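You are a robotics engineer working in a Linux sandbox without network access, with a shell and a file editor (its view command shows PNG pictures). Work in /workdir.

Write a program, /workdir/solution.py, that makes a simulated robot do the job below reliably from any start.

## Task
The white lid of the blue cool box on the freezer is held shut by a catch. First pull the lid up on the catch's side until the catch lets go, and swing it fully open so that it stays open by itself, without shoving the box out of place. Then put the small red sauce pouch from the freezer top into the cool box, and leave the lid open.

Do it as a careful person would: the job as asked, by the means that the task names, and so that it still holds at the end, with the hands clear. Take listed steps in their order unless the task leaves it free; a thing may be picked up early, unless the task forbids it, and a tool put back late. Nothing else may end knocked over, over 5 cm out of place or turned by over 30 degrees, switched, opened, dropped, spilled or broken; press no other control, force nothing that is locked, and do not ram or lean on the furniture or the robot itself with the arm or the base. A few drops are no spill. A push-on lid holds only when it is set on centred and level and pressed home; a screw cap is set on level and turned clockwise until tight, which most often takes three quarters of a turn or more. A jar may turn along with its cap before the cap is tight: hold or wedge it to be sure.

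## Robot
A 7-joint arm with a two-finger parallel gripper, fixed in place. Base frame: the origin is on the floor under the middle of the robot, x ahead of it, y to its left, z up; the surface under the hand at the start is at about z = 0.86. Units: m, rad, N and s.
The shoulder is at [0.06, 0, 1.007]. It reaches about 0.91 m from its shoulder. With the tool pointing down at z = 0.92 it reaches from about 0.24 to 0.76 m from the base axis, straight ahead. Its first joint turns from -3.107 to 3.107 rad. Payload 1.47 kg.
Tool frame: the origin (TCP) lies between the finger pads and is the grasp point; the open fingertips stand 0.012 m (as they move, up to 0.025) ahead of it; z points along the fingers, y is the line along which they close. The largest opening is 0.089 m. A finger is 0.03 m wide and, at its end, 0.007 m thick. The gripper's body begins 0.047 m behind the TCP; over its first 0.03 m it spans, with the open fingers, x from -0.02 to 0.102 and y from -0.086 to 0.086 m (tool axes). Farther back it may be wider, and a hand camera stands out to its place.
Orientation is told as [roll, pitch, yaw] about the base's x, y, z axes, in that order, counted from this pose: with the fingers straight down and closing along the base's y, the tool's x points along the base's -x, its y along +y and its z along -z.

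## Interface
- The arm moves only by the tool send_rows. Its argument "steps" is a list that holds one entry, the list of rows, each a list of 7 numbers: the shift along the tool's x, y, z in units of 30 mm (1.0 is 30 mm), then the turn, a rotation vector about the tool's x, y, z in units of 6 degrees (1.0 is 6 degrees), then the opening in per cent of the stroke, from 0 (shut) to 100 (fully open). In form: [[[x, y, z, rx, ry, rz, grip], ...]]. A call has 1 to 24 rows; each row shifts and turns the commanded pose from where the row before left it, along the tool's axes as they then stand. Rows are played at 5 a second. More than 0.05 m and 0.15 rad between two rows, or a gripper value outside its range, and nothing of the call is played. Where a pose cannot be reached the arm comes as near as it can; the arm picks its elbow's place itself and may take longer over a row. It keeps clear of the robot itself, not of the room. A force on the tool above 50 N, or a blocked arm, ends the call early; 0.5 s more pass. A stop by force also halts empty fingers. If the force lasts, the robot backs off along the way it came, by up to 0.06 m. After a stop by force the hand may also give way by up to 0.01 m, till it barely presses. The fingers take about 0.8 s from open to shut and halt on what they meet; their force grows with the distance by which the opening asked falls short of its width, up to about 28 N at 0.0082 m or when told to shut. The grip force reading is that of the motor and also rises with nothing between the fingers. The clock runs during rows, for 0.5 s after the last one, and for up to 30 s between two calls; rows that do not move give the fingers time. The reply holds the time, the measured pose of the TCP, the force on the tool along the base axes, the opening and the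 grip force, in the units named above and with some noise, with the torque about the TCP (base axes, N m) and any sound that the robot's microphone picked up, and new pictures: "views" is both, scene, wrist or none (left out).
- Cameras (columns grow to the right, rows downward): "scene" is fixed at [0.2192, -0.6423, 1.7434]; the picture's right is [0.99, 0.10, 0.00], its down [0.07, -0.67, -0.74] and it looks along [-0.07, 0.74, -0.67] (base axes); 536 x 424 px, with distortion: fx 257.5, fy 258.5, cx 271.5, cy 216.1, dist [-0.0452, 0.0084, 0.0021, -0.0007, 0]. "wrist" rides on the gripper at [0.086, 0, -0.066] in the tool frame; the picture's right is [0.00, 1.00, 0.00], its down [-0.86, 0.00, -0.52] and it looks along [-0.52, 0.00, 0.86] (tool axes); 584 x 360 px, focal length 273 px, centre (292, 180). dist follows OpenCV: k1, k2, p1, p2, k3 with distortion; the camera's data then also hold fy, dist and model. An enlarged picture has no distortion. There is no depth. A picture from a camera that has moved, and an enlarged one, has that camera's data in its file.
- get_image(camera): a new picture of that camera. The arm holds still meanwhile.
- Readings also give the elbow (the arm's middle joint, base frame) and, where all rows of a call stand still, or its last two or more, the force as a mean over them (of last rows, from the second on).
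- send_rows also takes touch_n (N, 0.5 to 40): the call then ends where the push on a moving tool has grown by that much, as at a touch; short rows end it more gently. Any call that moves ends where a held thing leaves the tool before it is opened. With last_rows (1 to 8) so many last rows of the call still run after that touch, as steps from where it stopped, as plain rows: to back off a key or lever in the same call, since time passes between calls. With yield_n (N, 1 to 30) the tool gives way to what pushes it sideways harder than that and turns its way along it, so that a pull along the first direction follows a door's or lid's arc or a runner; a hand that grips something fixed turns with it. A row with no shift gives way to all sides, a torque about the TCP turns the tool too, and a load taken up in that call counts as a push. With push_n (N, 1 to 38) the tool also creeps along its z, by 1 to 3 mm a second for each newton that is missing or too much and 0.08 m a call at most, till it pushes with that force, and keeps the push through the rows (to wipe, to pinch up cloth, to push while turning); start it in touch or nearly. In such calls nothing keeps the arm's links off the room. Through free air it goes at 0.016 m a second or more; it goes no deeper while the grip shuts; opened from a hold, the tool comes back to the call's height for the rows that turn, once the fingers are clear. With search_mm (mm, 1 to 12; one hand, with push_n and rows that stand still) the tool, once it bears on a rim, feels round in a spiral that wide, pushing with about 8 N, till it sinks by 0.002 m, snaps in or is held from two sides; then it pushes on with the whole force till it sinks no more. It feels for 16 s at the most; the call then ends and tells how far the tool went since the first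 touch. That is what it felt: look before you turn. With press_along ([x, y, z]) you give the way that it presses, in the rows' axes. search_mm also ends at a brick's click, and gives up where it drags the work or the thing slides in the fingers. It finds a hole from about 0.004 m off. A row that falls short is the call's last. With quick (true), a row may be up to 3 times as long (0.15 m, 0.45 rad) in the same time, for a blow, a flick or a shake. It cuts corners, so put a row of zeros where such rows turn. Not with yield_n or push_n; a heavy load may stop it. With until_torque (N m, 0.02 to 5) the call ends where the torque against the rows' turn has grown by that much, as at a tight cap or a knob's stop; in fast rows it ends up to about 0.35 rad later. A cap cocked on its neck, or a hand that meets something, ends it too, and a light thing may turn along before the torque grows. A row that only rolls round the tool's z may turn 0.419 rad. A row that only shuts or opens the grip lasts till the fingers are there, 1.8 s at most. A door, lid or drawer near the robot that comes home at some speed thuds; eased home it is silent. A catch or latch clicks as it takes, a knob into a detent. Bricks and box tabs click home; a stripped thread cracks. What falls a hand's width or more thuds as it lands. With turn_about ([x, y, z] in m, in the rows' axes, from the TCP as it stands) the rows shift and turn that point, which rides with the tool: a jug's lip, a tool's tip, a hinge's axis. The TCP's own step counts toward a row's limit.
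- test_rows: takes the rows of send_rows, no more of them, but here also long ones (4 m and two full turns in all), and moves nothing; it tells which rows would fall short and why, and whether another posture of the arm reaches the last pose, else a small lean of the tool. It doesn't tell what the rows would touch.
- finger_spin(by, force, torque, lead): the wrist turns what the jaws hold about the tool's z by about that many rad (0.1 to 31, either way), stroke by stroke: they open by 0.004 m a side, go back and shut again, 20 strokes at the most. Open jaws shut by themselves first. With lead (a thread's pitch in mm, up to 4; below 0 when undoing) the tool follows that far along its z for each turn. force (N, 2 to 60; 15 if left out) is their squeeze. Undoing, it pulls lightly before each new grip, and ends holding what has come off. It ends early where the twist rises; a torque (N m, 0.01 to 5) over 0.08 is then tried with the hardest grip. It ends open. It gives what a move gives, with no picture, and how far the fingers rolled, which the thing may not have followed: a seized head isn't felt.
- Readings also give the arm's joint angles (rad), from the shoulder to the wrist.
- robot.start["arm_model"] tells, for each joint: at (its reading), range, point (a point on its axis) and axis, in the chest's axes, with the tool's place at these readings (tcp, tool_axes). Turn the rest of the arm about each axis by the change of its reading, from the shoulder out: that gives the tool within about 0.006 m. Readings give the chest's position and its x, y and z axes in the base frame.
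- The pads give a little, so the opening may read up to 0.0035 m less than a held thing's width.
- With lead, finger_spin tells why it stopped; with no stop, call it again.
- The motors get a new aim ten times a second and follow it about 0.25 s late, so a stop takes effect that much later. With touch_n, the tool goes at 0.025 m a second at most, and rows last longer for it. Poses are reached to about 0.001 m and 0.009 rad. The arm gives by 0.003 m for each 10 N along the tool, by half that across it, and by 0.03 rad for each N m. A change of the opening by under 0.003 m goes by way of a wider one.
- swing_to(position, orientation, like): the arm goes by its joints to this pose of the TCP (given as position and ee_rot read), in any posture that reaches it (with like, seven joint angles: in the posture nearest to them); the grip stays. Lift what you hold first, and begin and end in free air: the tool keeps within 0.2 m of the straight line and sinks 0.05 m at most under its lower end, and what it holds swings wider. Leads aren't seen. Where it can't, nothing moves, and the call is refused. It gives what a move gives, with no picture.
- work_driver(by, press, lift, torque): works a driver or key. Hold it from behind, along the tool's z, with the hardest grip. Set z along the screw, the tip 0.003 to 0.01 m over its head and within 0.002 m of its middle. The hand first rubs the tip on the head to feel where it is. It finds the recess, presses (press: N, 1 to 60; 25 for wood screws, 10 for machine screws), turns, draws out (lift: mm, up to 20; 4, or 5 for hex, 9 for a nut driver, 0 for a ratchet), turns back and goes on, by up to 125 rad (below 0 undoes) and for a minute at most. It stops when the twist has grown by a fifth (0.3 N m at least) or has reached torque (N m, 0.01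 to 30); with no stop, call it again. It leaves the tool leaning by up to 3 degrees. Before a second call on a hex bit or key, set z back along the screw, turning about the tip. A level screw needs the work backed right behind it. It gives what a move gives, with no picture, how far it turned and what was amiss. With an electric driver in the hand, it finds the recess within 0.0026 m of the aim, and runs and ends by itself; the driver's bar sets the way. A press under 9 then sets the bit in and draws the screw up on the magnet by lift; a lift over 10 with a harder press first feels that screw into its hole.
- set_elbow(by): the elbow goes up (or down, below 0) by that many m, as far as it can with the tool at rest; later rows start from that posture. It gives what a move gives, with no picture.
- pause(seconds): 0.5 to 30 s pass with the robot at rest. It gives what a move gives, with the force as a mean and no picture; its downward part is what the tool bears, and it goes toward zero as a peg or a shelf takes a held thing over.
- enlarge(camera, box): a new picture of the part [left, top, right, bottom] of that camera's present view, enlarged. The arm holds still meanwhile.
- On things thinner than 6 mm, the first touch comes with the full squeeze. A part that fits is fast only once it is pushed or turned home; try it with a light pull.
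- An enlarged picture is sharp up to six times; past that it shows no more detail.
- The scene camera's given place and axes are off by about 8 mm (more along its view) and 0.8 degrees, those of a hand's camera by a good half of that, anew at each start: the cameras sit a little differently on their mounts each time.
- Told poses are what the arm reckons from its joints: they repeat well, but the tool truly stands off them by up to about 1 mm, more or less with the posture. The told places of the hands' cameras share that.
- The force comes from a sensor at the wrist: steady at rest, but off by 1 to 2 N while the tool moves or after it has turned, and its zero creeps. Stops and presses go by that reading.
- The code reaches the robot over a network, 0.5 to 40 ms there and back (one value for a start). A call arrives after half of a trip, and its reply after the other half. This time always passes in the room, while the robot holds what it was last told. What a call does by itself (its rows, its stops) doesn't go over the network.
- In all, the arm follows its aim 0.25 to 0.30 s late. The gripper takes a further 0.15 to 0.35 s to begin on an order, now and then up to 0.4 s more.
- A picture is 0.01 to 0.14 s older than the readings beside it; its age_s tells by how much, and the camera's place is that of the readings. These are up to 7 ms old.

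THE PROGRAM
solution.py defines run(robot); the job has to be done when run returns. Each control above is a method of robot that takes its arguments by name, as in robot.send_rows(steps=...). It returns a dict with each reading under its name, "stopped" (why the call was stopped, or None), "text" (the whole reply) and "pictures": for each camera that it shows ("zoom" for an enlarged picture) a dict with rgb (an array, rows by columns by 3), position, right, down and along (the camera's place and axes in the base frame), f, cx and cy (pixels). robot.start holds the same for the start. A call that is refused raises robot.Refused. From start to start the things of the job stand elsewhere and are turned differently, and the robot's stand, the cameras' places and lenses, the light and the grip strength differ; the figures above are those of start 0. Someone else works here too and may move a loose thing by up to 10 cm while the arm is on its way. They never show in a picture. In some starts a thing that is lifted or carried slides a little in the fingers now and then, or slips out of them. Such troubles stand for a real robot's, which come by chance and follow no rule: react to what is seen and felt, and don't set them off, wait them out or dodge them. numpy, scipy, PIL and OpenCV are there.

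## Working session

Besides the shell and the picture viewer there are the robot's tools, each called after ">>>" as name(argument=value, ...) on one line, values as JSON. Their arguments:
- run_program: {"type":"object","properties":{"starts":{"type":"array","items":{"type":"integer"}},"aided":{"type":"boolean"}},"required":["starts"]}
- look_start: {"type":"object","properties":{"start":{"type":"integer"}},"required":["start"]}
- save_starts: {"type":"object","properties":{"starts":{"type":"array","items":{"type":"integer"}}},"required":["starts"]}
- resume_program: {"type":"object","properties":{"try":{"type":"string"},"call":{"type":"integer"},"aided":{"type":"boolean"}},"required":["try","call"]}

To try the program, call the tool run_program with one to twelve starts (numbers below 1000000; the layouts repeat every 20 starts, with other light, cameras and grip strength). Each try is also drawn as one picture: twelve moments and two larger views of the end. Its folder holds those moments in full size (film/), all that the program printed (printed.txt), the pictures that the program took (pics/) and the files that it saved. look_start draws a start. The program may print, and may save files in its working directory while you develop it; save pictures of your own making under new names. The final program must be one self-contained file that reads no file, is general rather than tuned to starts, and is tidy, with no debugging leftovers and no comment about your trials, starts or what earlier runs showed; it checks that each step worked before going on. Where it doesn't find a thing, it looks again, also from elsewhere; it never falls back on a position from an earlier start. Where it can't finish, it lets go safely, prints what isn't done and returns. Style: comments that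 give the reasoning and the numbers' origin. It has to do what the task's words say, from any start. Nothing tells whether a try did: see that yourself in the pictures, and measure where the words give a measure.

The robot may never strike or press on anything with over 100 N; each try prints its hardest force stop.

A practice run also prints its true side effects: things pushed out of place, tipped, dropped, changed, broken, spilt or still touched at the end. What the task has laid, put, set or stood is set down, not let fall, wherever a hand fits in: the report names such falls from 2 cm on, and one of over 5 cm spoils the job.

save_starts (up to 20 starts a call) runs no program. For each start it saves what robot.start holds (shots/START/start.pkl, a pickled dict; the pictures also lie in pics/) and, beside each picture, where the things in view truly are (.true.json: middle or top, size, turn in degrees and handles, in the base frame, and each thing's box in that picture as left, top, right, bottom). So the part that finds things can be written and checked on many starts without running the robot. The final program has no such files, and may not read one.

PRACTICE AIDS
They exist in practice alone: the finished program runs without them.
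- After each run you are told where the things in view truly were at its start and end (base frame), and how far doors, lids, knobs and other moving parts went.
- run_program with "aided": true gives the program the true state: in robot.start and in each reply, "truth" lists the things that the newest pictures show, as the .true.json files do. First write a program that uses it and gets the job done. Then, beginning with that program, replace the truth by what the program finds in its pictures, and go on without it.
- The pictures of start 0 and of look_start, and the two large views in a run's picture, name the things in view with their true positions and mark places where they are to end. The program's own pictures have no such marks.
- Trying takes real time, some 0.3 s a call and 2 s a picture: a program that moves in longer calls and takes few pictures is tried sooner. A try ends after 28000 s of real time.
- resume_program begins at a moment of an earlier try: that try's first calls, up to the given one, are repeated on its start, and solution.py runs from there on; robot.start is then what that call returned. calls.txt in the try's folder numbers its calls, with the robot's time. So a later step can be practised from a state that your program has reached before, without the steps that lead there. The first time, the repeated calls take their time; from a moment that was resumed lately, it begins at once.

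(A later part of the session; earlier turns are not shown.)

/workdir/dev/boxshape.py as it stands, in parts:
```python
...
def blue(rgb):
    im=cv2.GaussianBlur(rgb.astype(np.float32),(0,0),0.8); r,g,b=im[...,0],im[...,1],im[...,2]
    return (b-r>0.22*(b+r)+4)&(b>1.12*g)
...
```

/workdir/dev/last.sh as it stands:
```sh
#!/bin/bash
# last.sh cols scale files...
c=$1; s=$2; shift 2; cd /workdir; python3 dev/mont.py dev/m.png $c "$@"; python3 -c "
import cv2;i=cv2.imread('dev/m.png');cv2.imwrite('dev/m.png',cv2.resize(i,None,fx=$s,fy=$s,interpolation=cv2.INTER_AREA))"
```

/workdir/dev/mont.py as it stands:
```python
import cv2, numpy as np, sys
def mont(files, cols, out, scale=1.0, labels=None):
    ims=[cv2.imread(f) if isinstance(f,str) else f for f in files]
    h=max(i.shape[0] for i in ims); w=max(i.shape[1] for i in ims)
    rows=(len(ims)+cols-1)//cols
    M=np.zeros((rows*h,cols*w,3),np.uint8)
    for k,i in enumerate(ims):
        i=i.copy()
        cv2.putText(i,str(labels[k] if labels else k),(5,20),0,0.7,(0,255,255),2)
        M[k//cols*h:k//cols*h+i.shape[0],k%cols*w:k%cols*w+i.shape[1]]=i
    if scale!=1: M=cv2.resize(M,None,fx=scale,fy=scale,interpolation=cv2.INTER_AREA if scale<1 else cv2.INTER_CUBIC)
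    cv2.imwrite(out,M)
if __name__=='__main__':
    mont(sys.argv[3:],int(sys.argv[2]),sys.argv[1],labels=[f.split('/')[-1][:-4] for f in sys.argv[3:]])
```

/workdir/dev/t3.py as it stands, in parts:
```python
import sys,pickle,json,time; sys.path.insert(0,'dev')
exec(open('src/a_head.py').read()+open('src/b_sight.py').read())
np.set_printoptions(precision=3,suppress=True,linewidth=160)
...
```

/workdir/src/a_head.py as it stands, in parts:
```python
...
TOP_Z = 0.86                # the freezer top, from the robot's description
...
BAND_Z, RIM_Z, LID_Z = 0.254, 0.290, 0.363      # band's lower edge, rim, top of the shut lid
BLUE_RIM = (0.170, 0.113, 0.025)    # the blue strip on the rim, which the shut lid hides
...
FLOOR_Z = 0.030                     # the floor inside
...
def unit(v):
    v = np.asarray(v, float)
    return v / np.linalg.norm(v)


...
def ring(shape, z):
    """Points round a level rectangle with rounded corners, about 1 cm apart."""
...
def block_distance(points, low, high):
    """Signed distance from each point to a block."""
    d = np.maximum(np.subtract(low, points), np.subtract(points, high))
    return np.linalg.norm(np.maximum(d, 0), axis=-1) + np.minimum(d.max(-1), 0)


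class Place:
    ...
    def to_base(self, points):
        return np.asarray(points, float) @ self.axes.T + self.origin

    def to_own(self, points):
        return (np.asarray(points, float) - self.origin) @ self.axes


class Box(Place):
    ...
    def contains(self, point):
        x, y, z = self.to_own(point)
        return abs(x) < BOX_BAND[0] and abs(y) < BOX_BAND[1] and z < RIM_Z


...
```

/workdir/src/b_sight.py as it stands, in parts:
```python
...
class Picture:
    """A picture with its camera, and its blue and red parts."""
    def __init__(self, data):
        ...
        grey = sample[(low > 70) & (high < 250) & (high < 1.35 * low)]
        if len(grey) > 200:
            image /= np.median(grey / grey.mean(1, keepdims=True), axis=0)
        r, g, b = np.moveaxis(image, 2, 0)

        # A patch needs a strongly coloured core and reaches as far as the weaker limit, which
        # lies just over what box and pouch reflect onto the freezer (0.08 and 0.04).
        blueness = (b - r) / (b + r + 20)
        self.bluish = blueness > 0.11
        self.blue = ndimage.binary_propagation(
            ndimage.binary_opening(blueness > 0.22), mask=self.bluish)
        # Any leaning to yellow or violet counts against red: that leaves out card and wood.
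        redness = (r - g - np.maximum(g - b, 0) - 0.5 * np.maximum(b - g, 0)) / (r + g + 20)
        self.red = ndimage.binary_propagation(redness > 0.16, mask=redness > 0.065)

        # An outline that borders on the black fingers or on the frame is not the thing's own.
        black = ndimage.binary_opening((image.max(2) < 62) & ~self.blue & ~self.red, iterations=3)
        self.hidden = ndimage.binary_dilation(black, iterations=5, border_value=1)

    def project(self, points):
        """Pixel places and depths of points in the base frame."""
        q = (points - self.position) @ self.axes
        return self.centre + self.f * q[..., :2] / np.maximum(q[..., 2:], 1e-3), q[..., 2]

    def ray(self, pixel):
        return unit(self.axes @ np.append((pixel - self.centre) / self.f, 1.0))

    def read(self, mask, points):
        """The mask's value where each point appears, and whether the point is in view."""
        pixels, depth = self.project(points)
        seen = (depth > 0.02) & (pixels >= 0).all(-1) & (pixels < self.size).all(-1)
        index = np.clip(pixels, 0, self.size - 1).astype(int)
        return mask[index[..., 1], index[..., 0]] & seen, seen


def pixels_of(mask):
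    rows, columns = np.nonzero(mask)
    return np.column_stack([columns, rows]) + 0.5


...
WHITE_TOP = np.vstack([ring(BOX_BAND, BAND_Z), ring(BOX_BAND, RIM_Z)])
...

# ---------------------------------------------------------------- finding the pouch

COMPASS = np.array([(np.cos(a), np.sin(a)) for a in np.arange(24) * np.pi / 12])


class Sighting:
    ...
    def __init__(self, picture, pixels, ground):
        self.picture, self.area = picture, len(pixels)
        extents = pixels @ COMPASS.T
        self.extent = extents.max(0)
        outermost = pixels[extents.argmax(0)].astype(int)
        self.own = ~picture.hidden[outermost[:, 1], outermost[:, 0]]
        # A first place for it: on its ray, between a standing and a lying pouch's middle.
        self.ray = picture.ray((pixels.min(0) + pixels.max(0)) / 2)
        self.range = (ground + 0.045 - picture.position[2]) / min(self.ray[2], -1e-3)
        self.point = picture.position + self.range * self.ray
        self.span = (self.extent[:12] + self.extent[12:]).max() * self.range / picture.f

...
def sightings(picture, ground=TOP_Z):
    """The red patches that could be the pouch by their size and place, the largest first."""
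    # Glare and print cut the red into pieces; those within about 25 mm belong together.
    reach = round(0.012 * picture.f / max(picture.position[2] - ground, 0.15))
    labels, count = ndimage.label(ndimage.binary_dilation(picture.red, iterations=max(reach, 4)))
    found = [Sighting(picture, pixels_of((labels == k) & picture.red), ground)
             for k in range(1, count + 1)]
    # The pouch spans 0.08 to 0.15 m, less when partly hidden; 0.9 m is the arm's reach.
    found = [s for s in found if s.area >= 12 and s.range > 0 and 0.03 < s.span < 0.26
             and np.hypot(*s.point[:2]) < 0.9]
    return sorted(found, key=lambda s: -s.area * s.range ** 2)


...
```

View /workdir/runs/013_start50/film.png

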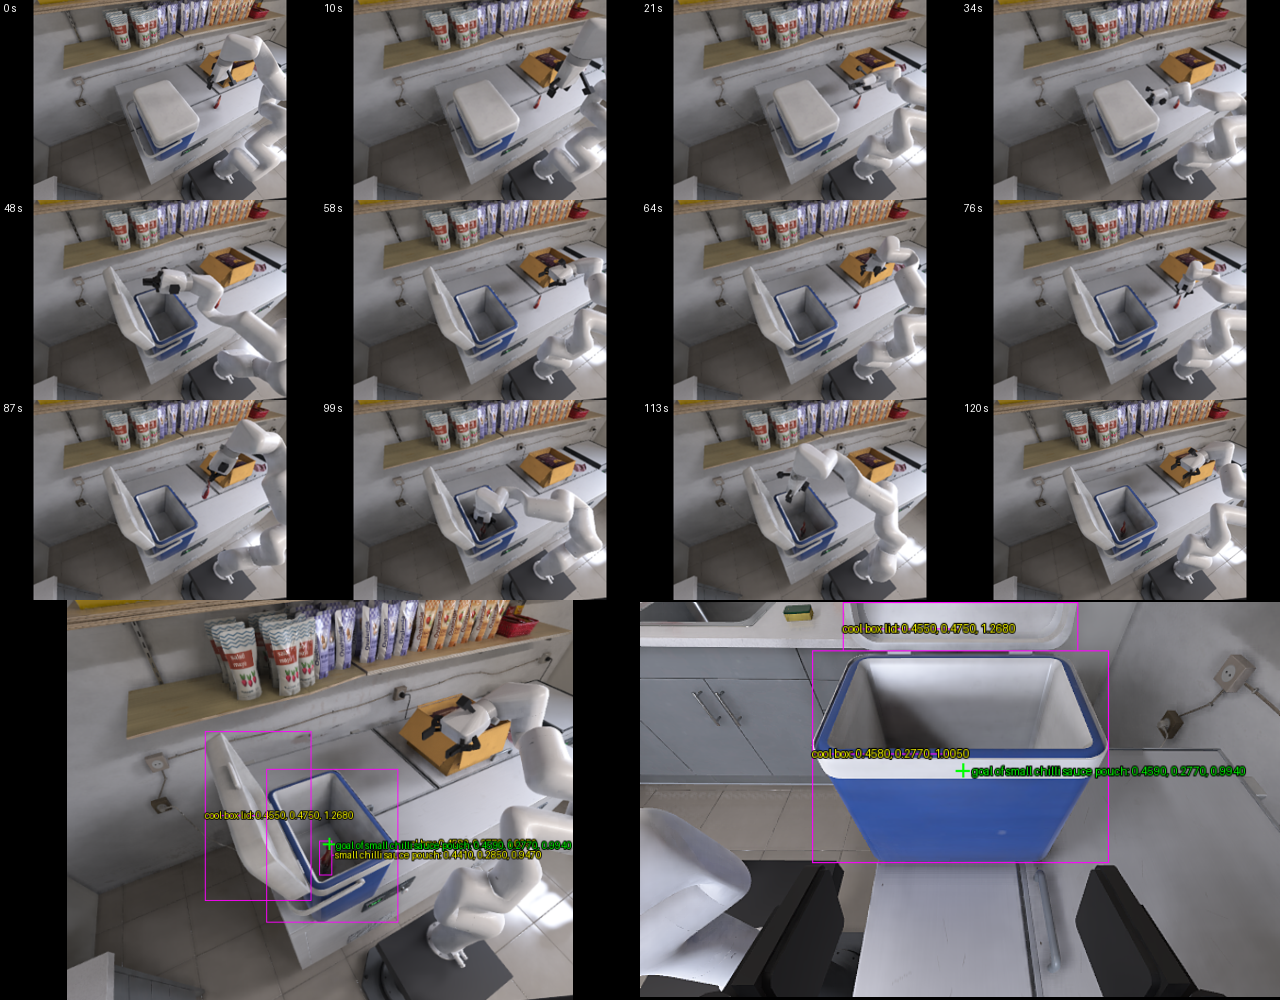

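```bash
cd /workdir && cat runs/01[123]_*/log.txt | grep -oE 'gap 0\.00[0-9]+' | sort | uniq -c | head -12; for d in runs/01[123]_*; do echo -n "$d: "; grep INHAND $d/log.txt | grep -oE 'gap 0\.0[0-9]+' | cut -c8- | tr '\n' ' '; echo; done
```

```text
    309 gap 0.0000
      5 gap 0.0012
      3 gap 0.0015
      2 gap 0.0017
      2 gap 0.0020
      2 gap 0.0021
      2 gap 0.0023
      3 gap 0.0027
      1 gap 0.0029
      3 gap 0.0030
      5 gap 0.0032
      1 gap 0.0034
runs/011_start22: 048 044 044 048 048 
runs/011_start23: 047 050 050 050 050 
runs/011_start24: 053 020 020 017 017 
runs/011_start25: 047 023 023 021 021 
runs/011_start26: 060 052 057 052 052 
runs/011_start27: 048 044 048 048 048 
runs/011_start28: 044 032 032 027 027 
runs/011_start29: 043 041 041 036 036 
runs/011_start30: 034 030 030 027 030 
runs/011_start31: 036 032 029 032 032 
runs/012_start40: 055 055 055 055 055 055 055 059 059 
runs/012_start41: 056 052 052 052 052 052 052 043 043 
runs/012_start45: 058 058 051 051 048 048 048 038 038 
runs/012_start53: 064 060 060 055 053 053 053 037 037 
runs/012_start56: 
runs/012_start59: 077 071 065 068 068 068 065 056 053 
runs/013_start42: 072 072 072 068 061 061 065 055 055 
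runs/013_start43: 065 060 055 060 053 047 045 035 047 047 
runs/013_start44: 059 055 051 047 043 035 035 039 035 
runs/013_start46: 064 060 060 056 056 056 056 056 056 
runs/013_start47: 068 065 065 061 061 058 058 050 050 
runs/013_start48: 065 060 060 060 055 055 053 053 043 
runs/013_start49: 060 060 060 056 053 056 056 041 044 
runs/013_start50: 065 015 012 012 012 012 012 015 015 
runs/013_start51: 077 072 072 067 067 064 061 056 056 
runs/013_start52: 064 061 061 048 040 040 040 040 040 
runs/013_start54: 073 065 039 039 047 047 052 044 044 
runs/013_start56: 495 059 056 056 053 050 050 050 050 050 
```

```bash
cd /workdir && cat dev/pics.py | head -30; for d in runs/011_*; do ls $d/pics/*wrist.png | tail -1; done > /tmp/l.txt; dev/last.sh 3 0.7 $(head -9 /tmp/l.txt)
```

```text
_glide=Arm.glide
def _g(self,way,*a,**k):
    if self.opening==0 and self.gap>0.003 and len(way)>1:
        for w in way:
            r=_glide(self,[w],*a,**k); self.look()
            if r: return r
        return None
    return _glide(self,way,*a,**k)
Arm.glide=_g
```

View /workdir/dev/m.png

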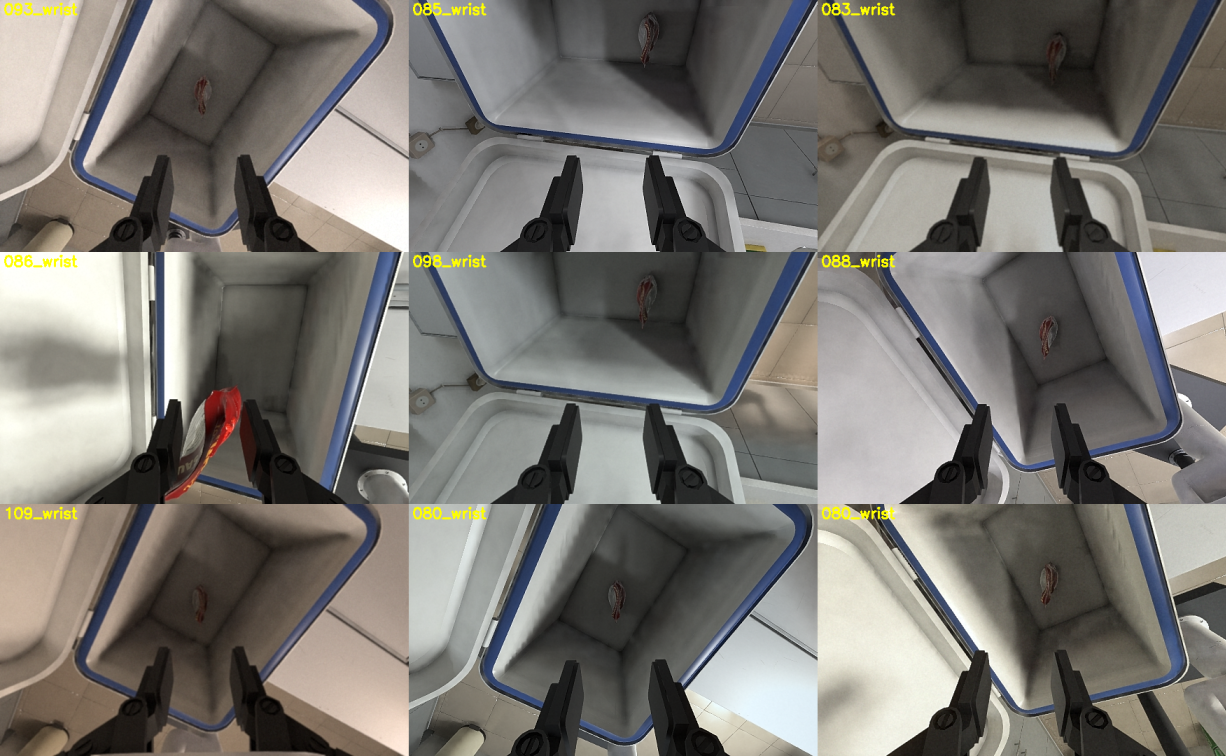

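```bash
cd /workdir && python3 - <<'EOF'
s=open('src/b_sight.py').read()
s=s.replace('''    def ray(self, pixel):
        return unit(self.axes @ np.append((pixel - self.centre) / self.f, 1.0))
''','''    def on_level(self, pixels, z):
        """Where the rays through these pixels meet a level; rays that rise end far away."""
        rays = (pixels - self.centre) / self.f @ self.axes[:, :2].T + self.axes[:, 2]
        return self.position + rays * (z - self.position[2]) / np.minimum(rays[..., 2:], -1e-3)
''')
s=s.replace('''        self.ray = picture.ray((pixels.min(0) + pixels.max(0)) / 2)
        self.range = (ground + 0.045 - picture.position[2]) / min(self.ray[2], -1e-3)
        self.point = picture.position + self.range * self.ray
''','''        self.point = picture.on_level((pixels.min(0) + pixels.max(0)) / 2, ground + 0.045)
        self.range = np.linalg.norm(self.point - picture.position)
''')
s=s.replace("s.area >= 12 and s.range > 0 and 0.03 < s.span < 0.26\n             and np.hypot(*s.point[:2]) < 0.9]","s.area >= 12 and 0.03 < s.span < 0.26\n             and np.hypot(*s.point[:2]) < 0.9]")
s=s.replace('''

# ---------------------------------------------------------------- finding the pouch
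''','''

def fit_rim(picture, box):
    """Seen from above, slide the open box until the strip on its rim lies under the blue.

    Returns the box, or None if no place explains most of the blue.
    """
    points = picture.on_level(pixels_of(picture.blue)[::10], TOP_Z + RIM_Z)
    if len(points) < 100:
        return None
    a, b, r = BLUE_RIM

    def misses(numbers):
        own = Box(*numbers).to_own(points)[:, :2]
        return block_distance(own, (r - a, r - b), (a - r, b - r)) - r

    def residuals(numbers):
        return np.append(misses(numbers), 0.1 * (numbers - box.numbers))

    numbers = box.numbers
    for scale in (0.05, 0.01):
        numbers = least_squares(residuals, numbers, loss="cauchy", f_scale=scale).x
    # The strip is 12 mm wide.
    return Box(*numbers) if np.mean(np.abs(misses(numbers)) < 0.008) > 0.7 else None


# ---------------------------------------------------------------- finding the pouch
''')
open('src/b_sight.py','w').write(s)
EOF
cat dev/views.py | head -30; ls runs/011_start22/pics | tail -4; cat runs/011_start22/pics/093_wrist.json
```

```text
"""(picture file, true pouch pose or None, centre) for all wrist pictures of aided runs"""
import glob,re,json,os,numpy as np
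def views(run):
    out=[]
    files=sorted(f for f in glob.glob(f'runs/{run}/pics/*_wrist.png') if not f.endswith('000_wrist.png'))
    lines=[l for l in open(f'runs/{run}/log.txt')]
    k=0; gap=0.089; phase='box'
    for l in lines:
        m=re.search(r'gap ([\d.]+)',l)
        if m: gap=float(m[1])
        if '>> open_lid' in l: phase='find'
        if '>> take_pouch' in l and 'None' not in l: phase='carry'
        if '>> put_pouch' in l: phase='after'
        if ' pic wrist' in l:
            m=re.search(r'pouch (\[[^]]*\]) y(\S+) t(\S+)',l)
            out.append(dict(f=files[k],phase=phase,gap=gap,c=json.loads(m[1]) if m else None,yaw=float(m[2]) if m and m[2]!='-' else None)); k+=1
    return out
088_wrist.json
088_wrist.png
093_wrist.json
093_wrist.png
{"position": [0.5721, -0.1293, 1.3748], "right": [-0.241, -0.9705, 0.0028], "down": [-0.9171, 0.2287, 0.3266], "along": [-0.3176, 0.0762, -0.9451], "f": 272.7, "cx": 292.0, "cy": 180.0, "age_s": 0.045}
```

```bash
cd /workdir && cat > dev/t11.py <<'EOF'
import glob,re,json,sys
exec(''.join(open('src/'+f).read() for f in ('a_head.py','b_sight.py')))
np.set_printoptions(precision=1,suppress=True,linewidth=160)
def load(f):
    d=json.load(open(f[:-4]+'.json')); d['rgb']=cv2.imread(f)[...,::-1]; return Picture(d)
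def truebox(run):
    m=re.findall(r'>> fit_box \S+ \[(.*?)\] (\S+) ERR \[(.*?)\]',open(run+'/log.txt').read())[-1]
    e=np.array(m[2].split(),float); return Box(*(np.array(m[0].split(),float)-e[:2]/1000),np.radians(float(m[1])-e[2]))
if __name__=='__main__':
  rng=np.random.default_rng(0)
  for run in sorted(glob.glob('runs/011_*')+glob.glob('runs/013_*')):
    f=sorted(glob.glob(run+'/pics/*wrist.png'))[-1 if '011' in run else -2]; P=load(f); b=truebox(run)
    o=fit_rim(P,b); ok=0;none=0
    for k in range(20):
        a=rng.uniform(0,7); g=Box(*(b.numbers+[.1*np.cos(a),.1*np.sin(a),rng.uniform(-.3,.3)]))
        r=fit_rim(P,g); none+=r is None; ok+=r is not None and np.abs(r.to_base(WHITE_TOP)-b.to_base(WHITE_TOP)).max()<.015
    fl=TOP_Z+FLOOR_Z; S=[s for s in sightings(P,fl) if b.contains(s.point)]
    print(run[5:],P.blue.sum(),o and np.array([*b.to_own(o.origin)[:2]*1000,np.degrees(o.numbers[2]-b.numbers[2])]),'from afar ok',ok,'none',none,'| pouch',[(s.area,round(s.span,3)) for s in S])
EOF
python3 dev/t11.py
```

```text
011_start22 12170 [-1.5 -0.2 -1.2] from afar ok 20 none 0 | pouch [(473, np.float64(0.088))]
011_start23 9840 [-3.2  3.5  0.3] from afar ok 20 none 0 | pouch [(403, np.float64(0.097))]
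011_start24 8780 [-2.9  6.1  0.2] from afar ok 20 none 0 | pouch [(515, np.float64(0.069))]
011_start25 11521 [ 6.2 -4.9 -0.6] from afar ok 20 none 0 | pouch []
011_start26 9825 [-1.1  1.8  0.3] from afar ok 20 none 0 | pouch [(653, np.float64(0.1))]
011_start27 11209 [-0.5  0.5  1. ] from afar ok 16 none 4 | pouch [(541, np.float64(0.096))]
011_start28 10885 [2.2 7.  0.6] from afar ok 20 none 0 | pouch [(381, np.float64(0.086))]
011_start29 12532 None from afar ok 0 none 20 | pouch [(498, np.float64(0.087))]
011_start30 10840 [ 3.2 -0.5  1. ] from afar ok 20 none 0 | pouch [(466, np.float64(0.09))]
011_start31 10647 [1.4 2.3 0.5] from afar ok 20 none 0 | pouch [(466, np.float64(0.09))]
013_start42 16635 [-2.2  5.3 -0.5] from afar ok 19 none 1 | pouch [(575, np.float64(0.109))]
013_start43 17552 [ 6.3  0.4 -0.3] from afar ok 20 none 0 | pouch [(647, np.float64(0.094))]
013_start44 18546 [ 7.9 -6.6 -0.1] from afar ok 17 none 3 | pouch [(986, np.float64(0.125))]
013_start46 17236 [ 3.1  3.2 -0.8] from afar ok 20 none 0 | pouch [(1070, np.float64(0.104))]
013_start47 15668 [ 0.1  4.7 -0.7] from afar ok 20 none 0 | pouch [(1521, np.float64(0.108))]
013_start48 17077 [-0.9 -3.9 -0.2] from afar ok 20 none 0 | pouch [(474, np.float64(0.09))]
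013_start49 16445 [0.3 5.  0.3] from afar ok 20 none 0 | pouch [(677, np.float64(0.102))]
013_start50 17437 [ 3.3  4.5 -1.2] from afar ok 20 none 0 | pouch [(625, np.float64(0.101))]
013_start51 16600 [ 0.8  5.7 -1.2] from afar ok 20 none 0 | pouch [(1519, np.float64(0.104))]
013_start52 19065 [ 6.3 -1.8 -0.6] from afar ok 19 none 1 | pouch [(696, np.float64(0.11))]
013_start54 17235 [ 2.   4.8 -0.3] from afar ok 20 none 0 | pouch [(375, np.float64(0.085))]
013_start56 17358 [ 3.4  5.  -0.8] from afar ok 20 none 0 | pouch [(557, np.float64(0.088))]
```

```bash
cd /workdir && python3 - <<'EOF'
s=open('src/b_sight.py').read()
s=s.replace('''        self.bluish = blueness > 0.11
        self.blue = ndimage.binary_propagation(
            ndimage.binary_opening(blueness > 0.22), mask=self.bluish)
''','''        self.bluish, self.deep_blue = blueness > 0.11, ndimage.binary_opening(blueness > 0.22)
        self.blue = ndimage.binary_propagation(self.deep_blue, mask=self.bluish)
''')
s=s.replace("pixels_of(picture.blue)[::10]","pixels_of(picture.deep_blue)[::10]")
s=s.replace("for scale in (0.05, 0.01):","for scale in (0.2, 0.03, 0.01):")
open('src/b_sight.py','w').write(s)
EOF
python3 dev/t11.py | cut -d'|' -f1
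```

```text
011_start22 12170 [-1.1  1.  -1. ] from afar ok 20 none 0 
011_start23 9840 [-2.2  3.   0.2] from afar ok 20 none 0 
011_start24 8780 [-2.4  5.4 -0.2] from afar ok 20 none 0 
011_start25 11521 [ 6.5 -3.7 -0.5] from afar ok 20 none 0 
011_start26 9825 [-0.3  1.2  0.3] from afar ok 20 none 0 
011_start27 11209 [-0.4  0.4  1. ] from afar ok 20 none 0 
011_start28 10885 [1.6 6.7 0.9] from afar ok 20 none 0 
011_start29 12532 None from afar ok 0 none 20 
011_start30 10840 [3.8 0.6 0.9] from afar ok 20 none 0 
011_start31 10647 [1.9 4.4 1.4] from afar ok 20 none 0 
013_start42 16635 [-2.5  5.1 -0.4] from afar ok 19 none 0 
013_start43 17552 [ 5.7  0.5 -0. ] from afar ok 20 none 0 
013_start44 18546 [ 7.3 -7.3  0.1] from afar ok 20 none 0 
013_start46 17236 [ 2.6  3.8 -0.4] from afar ok 20 none 0 
013_start47 15668 [-0.5  4.4 -0.2] from afar ok 20 none 0 
013_start48 17077 [-1.2 -4.  -0.3] from afar ok 20 none 0 
013_start49 16445 [-0.2  4.8  0.4] from afar ok 20 none 0 
013_start50 17437 [ 3.   5.1 -0.7] from afar ok 20 none 0 
013_start51 16600 [ 0.4  6.  -0.9] from afar ok 20 none 0 
013_start52 19065 [ 6.  -2.5 -0.4] from afar ok 20 none 0 
013_start54 17235 [ 1.4  4.8 -0. ] from afar ok 20 none 0 
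013_start56 17358 [ 3.1  4.2 -0.4] from afar ok 19 none 0 
```

```bash
cd /workdir && cat > dev/t12.py <<'EOF'
exec(open('dev/t11.py').read().split("if __name__")[0])
run='runs/011_start29'; f=sorted(glob.glob(run+'/pics/*wrist.png'))[-1]; P=load(f); b=truebox(run)
im=cv2.imread(f); m=im.copy(); m[P.blue]=(255,255,0); m[P.deep_blue]=(0,255,0)
for x,y in P.project(b.to_base(ring(BLUE_RIM,RIM_Z)))[0]: cv2.circle(m,(int(x),int(y)),1,(0,0,255),-1)
cv2.imwrite('dev/m.png',np.hstack([im,m]))
pts=P.on_level(pixels_of(P.deep_blue),TOP_Z+RIM_Z); a,bb,r=BLUE_RIM
d=block_distance(b.to_own(pts)[:,:2],(r-a,r-bb),(a-r,bb-r))-r; print(np.percentile(d*1000,[1,10,30,50,70,90,99]))
EOF
python3 dev/t12.py
```

```text
[-1.9  1.   5.2  8.  10.8 15.7 18.7]
```

View /workdir/dev/m.png

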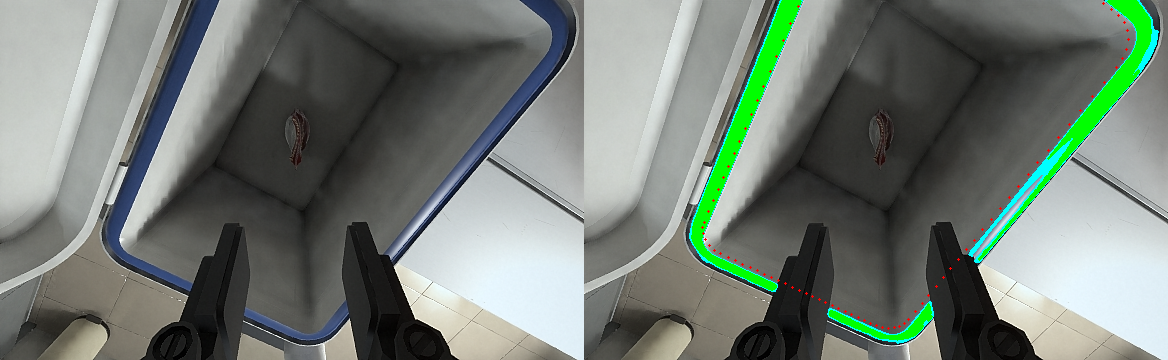

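```bash
cd /workdir && python3 - <<'EOF'
s=open('src/b_sight.py').read()
i=s.index("def fit_rim("); j=s.index("# ---------------------------------------------------------------- finding the pouch")
s=s[:i]+'''def fit_rim(picture, box):
    """Seen from above, slide the open box until the strip on its rim lies under the blue.

    Returns the box, or None if no place explains most of the blue.
    """
    points = picture.on_level(pixels_of(picture.deep_blue)[::10], TOP_Z + RIM_Z)
    if len(points) < 100:
        return None
    a, b, r = BLUE_RIM

    def misses(numbers):
        own = Box(*numbers).to_own(points)[:, :2]
        miss = block_distance(own, (r - a, r - b), (a - r, b - r)) - r
        # The camera's error along its view makes the whole rim look larger or smaller.
        return miss - np.clip(np.median(miss), -0.01, 0.01)

    def residuals(numbers):
        return np.append(misses(numbers), 0.1 * (numbers - box.numbers))

    numbers = box.numbers
    for scale in (0.2, 0.03, 0.01):
        numbers = least_squares(residuals, numbers, loss="cauchy", f_scale=scale).x
    # The strip is 12 mm wide.
    return Box(*numbers) if np.mean(np.abs(misses(numbers)) < 0.007) > 0.8 else None


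'''+s[j:]
open('src/b_sight.py','w').write(s)
EOF
python3 dev/t11.py | cut -d'|' -f1
```

```text
011_start22 12170 [-1.1  0.4 -0.1] from afar ok 20 none 0 
011_start23 9840 [-0.5 -0.2  0.3] from afar ok 20 none 0 
011_start24 8780 [-0.2  1.8 -0.1] from afar ok 20 none 0 
011_start25 11521 [ 5.2 -4.5 -0.4] from afar ok 20 none 0 
011_start26 9825 [ 1.6 -2.2  0.3] from afar ok 20 none 0 
011_start27 11209 [-0.2  0.5  0.9] from afar ok 20 none 0 
011_start28 10885 [-0.5  7.6 -0.9] from afar ok 20 none 0 
011_start29 12532 [-1.7 -4.3  0.7] from afar ok 20 none 0 
011_start30 10840 [3.8 0.6 0.9] from afar ok 20 none 0 
011_start31 10647 [6.1 4.5 0.7] from afar ok 20 none 0 
013_start42 16635 [-1.9  5.6 -0.5] from afar ok 19 none 0 
013_start43 17552 [ 2.9 -1.9  0.2] from afar ok 20 none 0 
013_start44 18546 [ 8.  -7.6  0.1] from afar ok 20 none 0 
013_start46 17236 [-3.2 -0.9  0.3] from afar ok 20 none 0 
013_start47 15668 [-3.6  1.7  0.1] from afar ok 20 none 0 
013_start48 17077 [-1.9 -4.6 -0.3] from afar ok 20 none 0 
013_start49 16445 [1.5 6.2 0.2] from afar ok 20 none 0 
013_start50 17437 [-2.4  0.5 -0.1] from afar ok 20 none 0 
013_start51 16600 [-2.5  3.8 -0.5] from afar ok 20 none 0 
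013_start52 19065 [ 4.8 -2.  -0.4] from afar ok 20 none 0 
013_start54 17235 [-0.5  3.3  0.2] from afar ok 20 none 0 
013_start56 17358 [ 1.9  4.6 -0.3] from afar ok 20 none 0 
```

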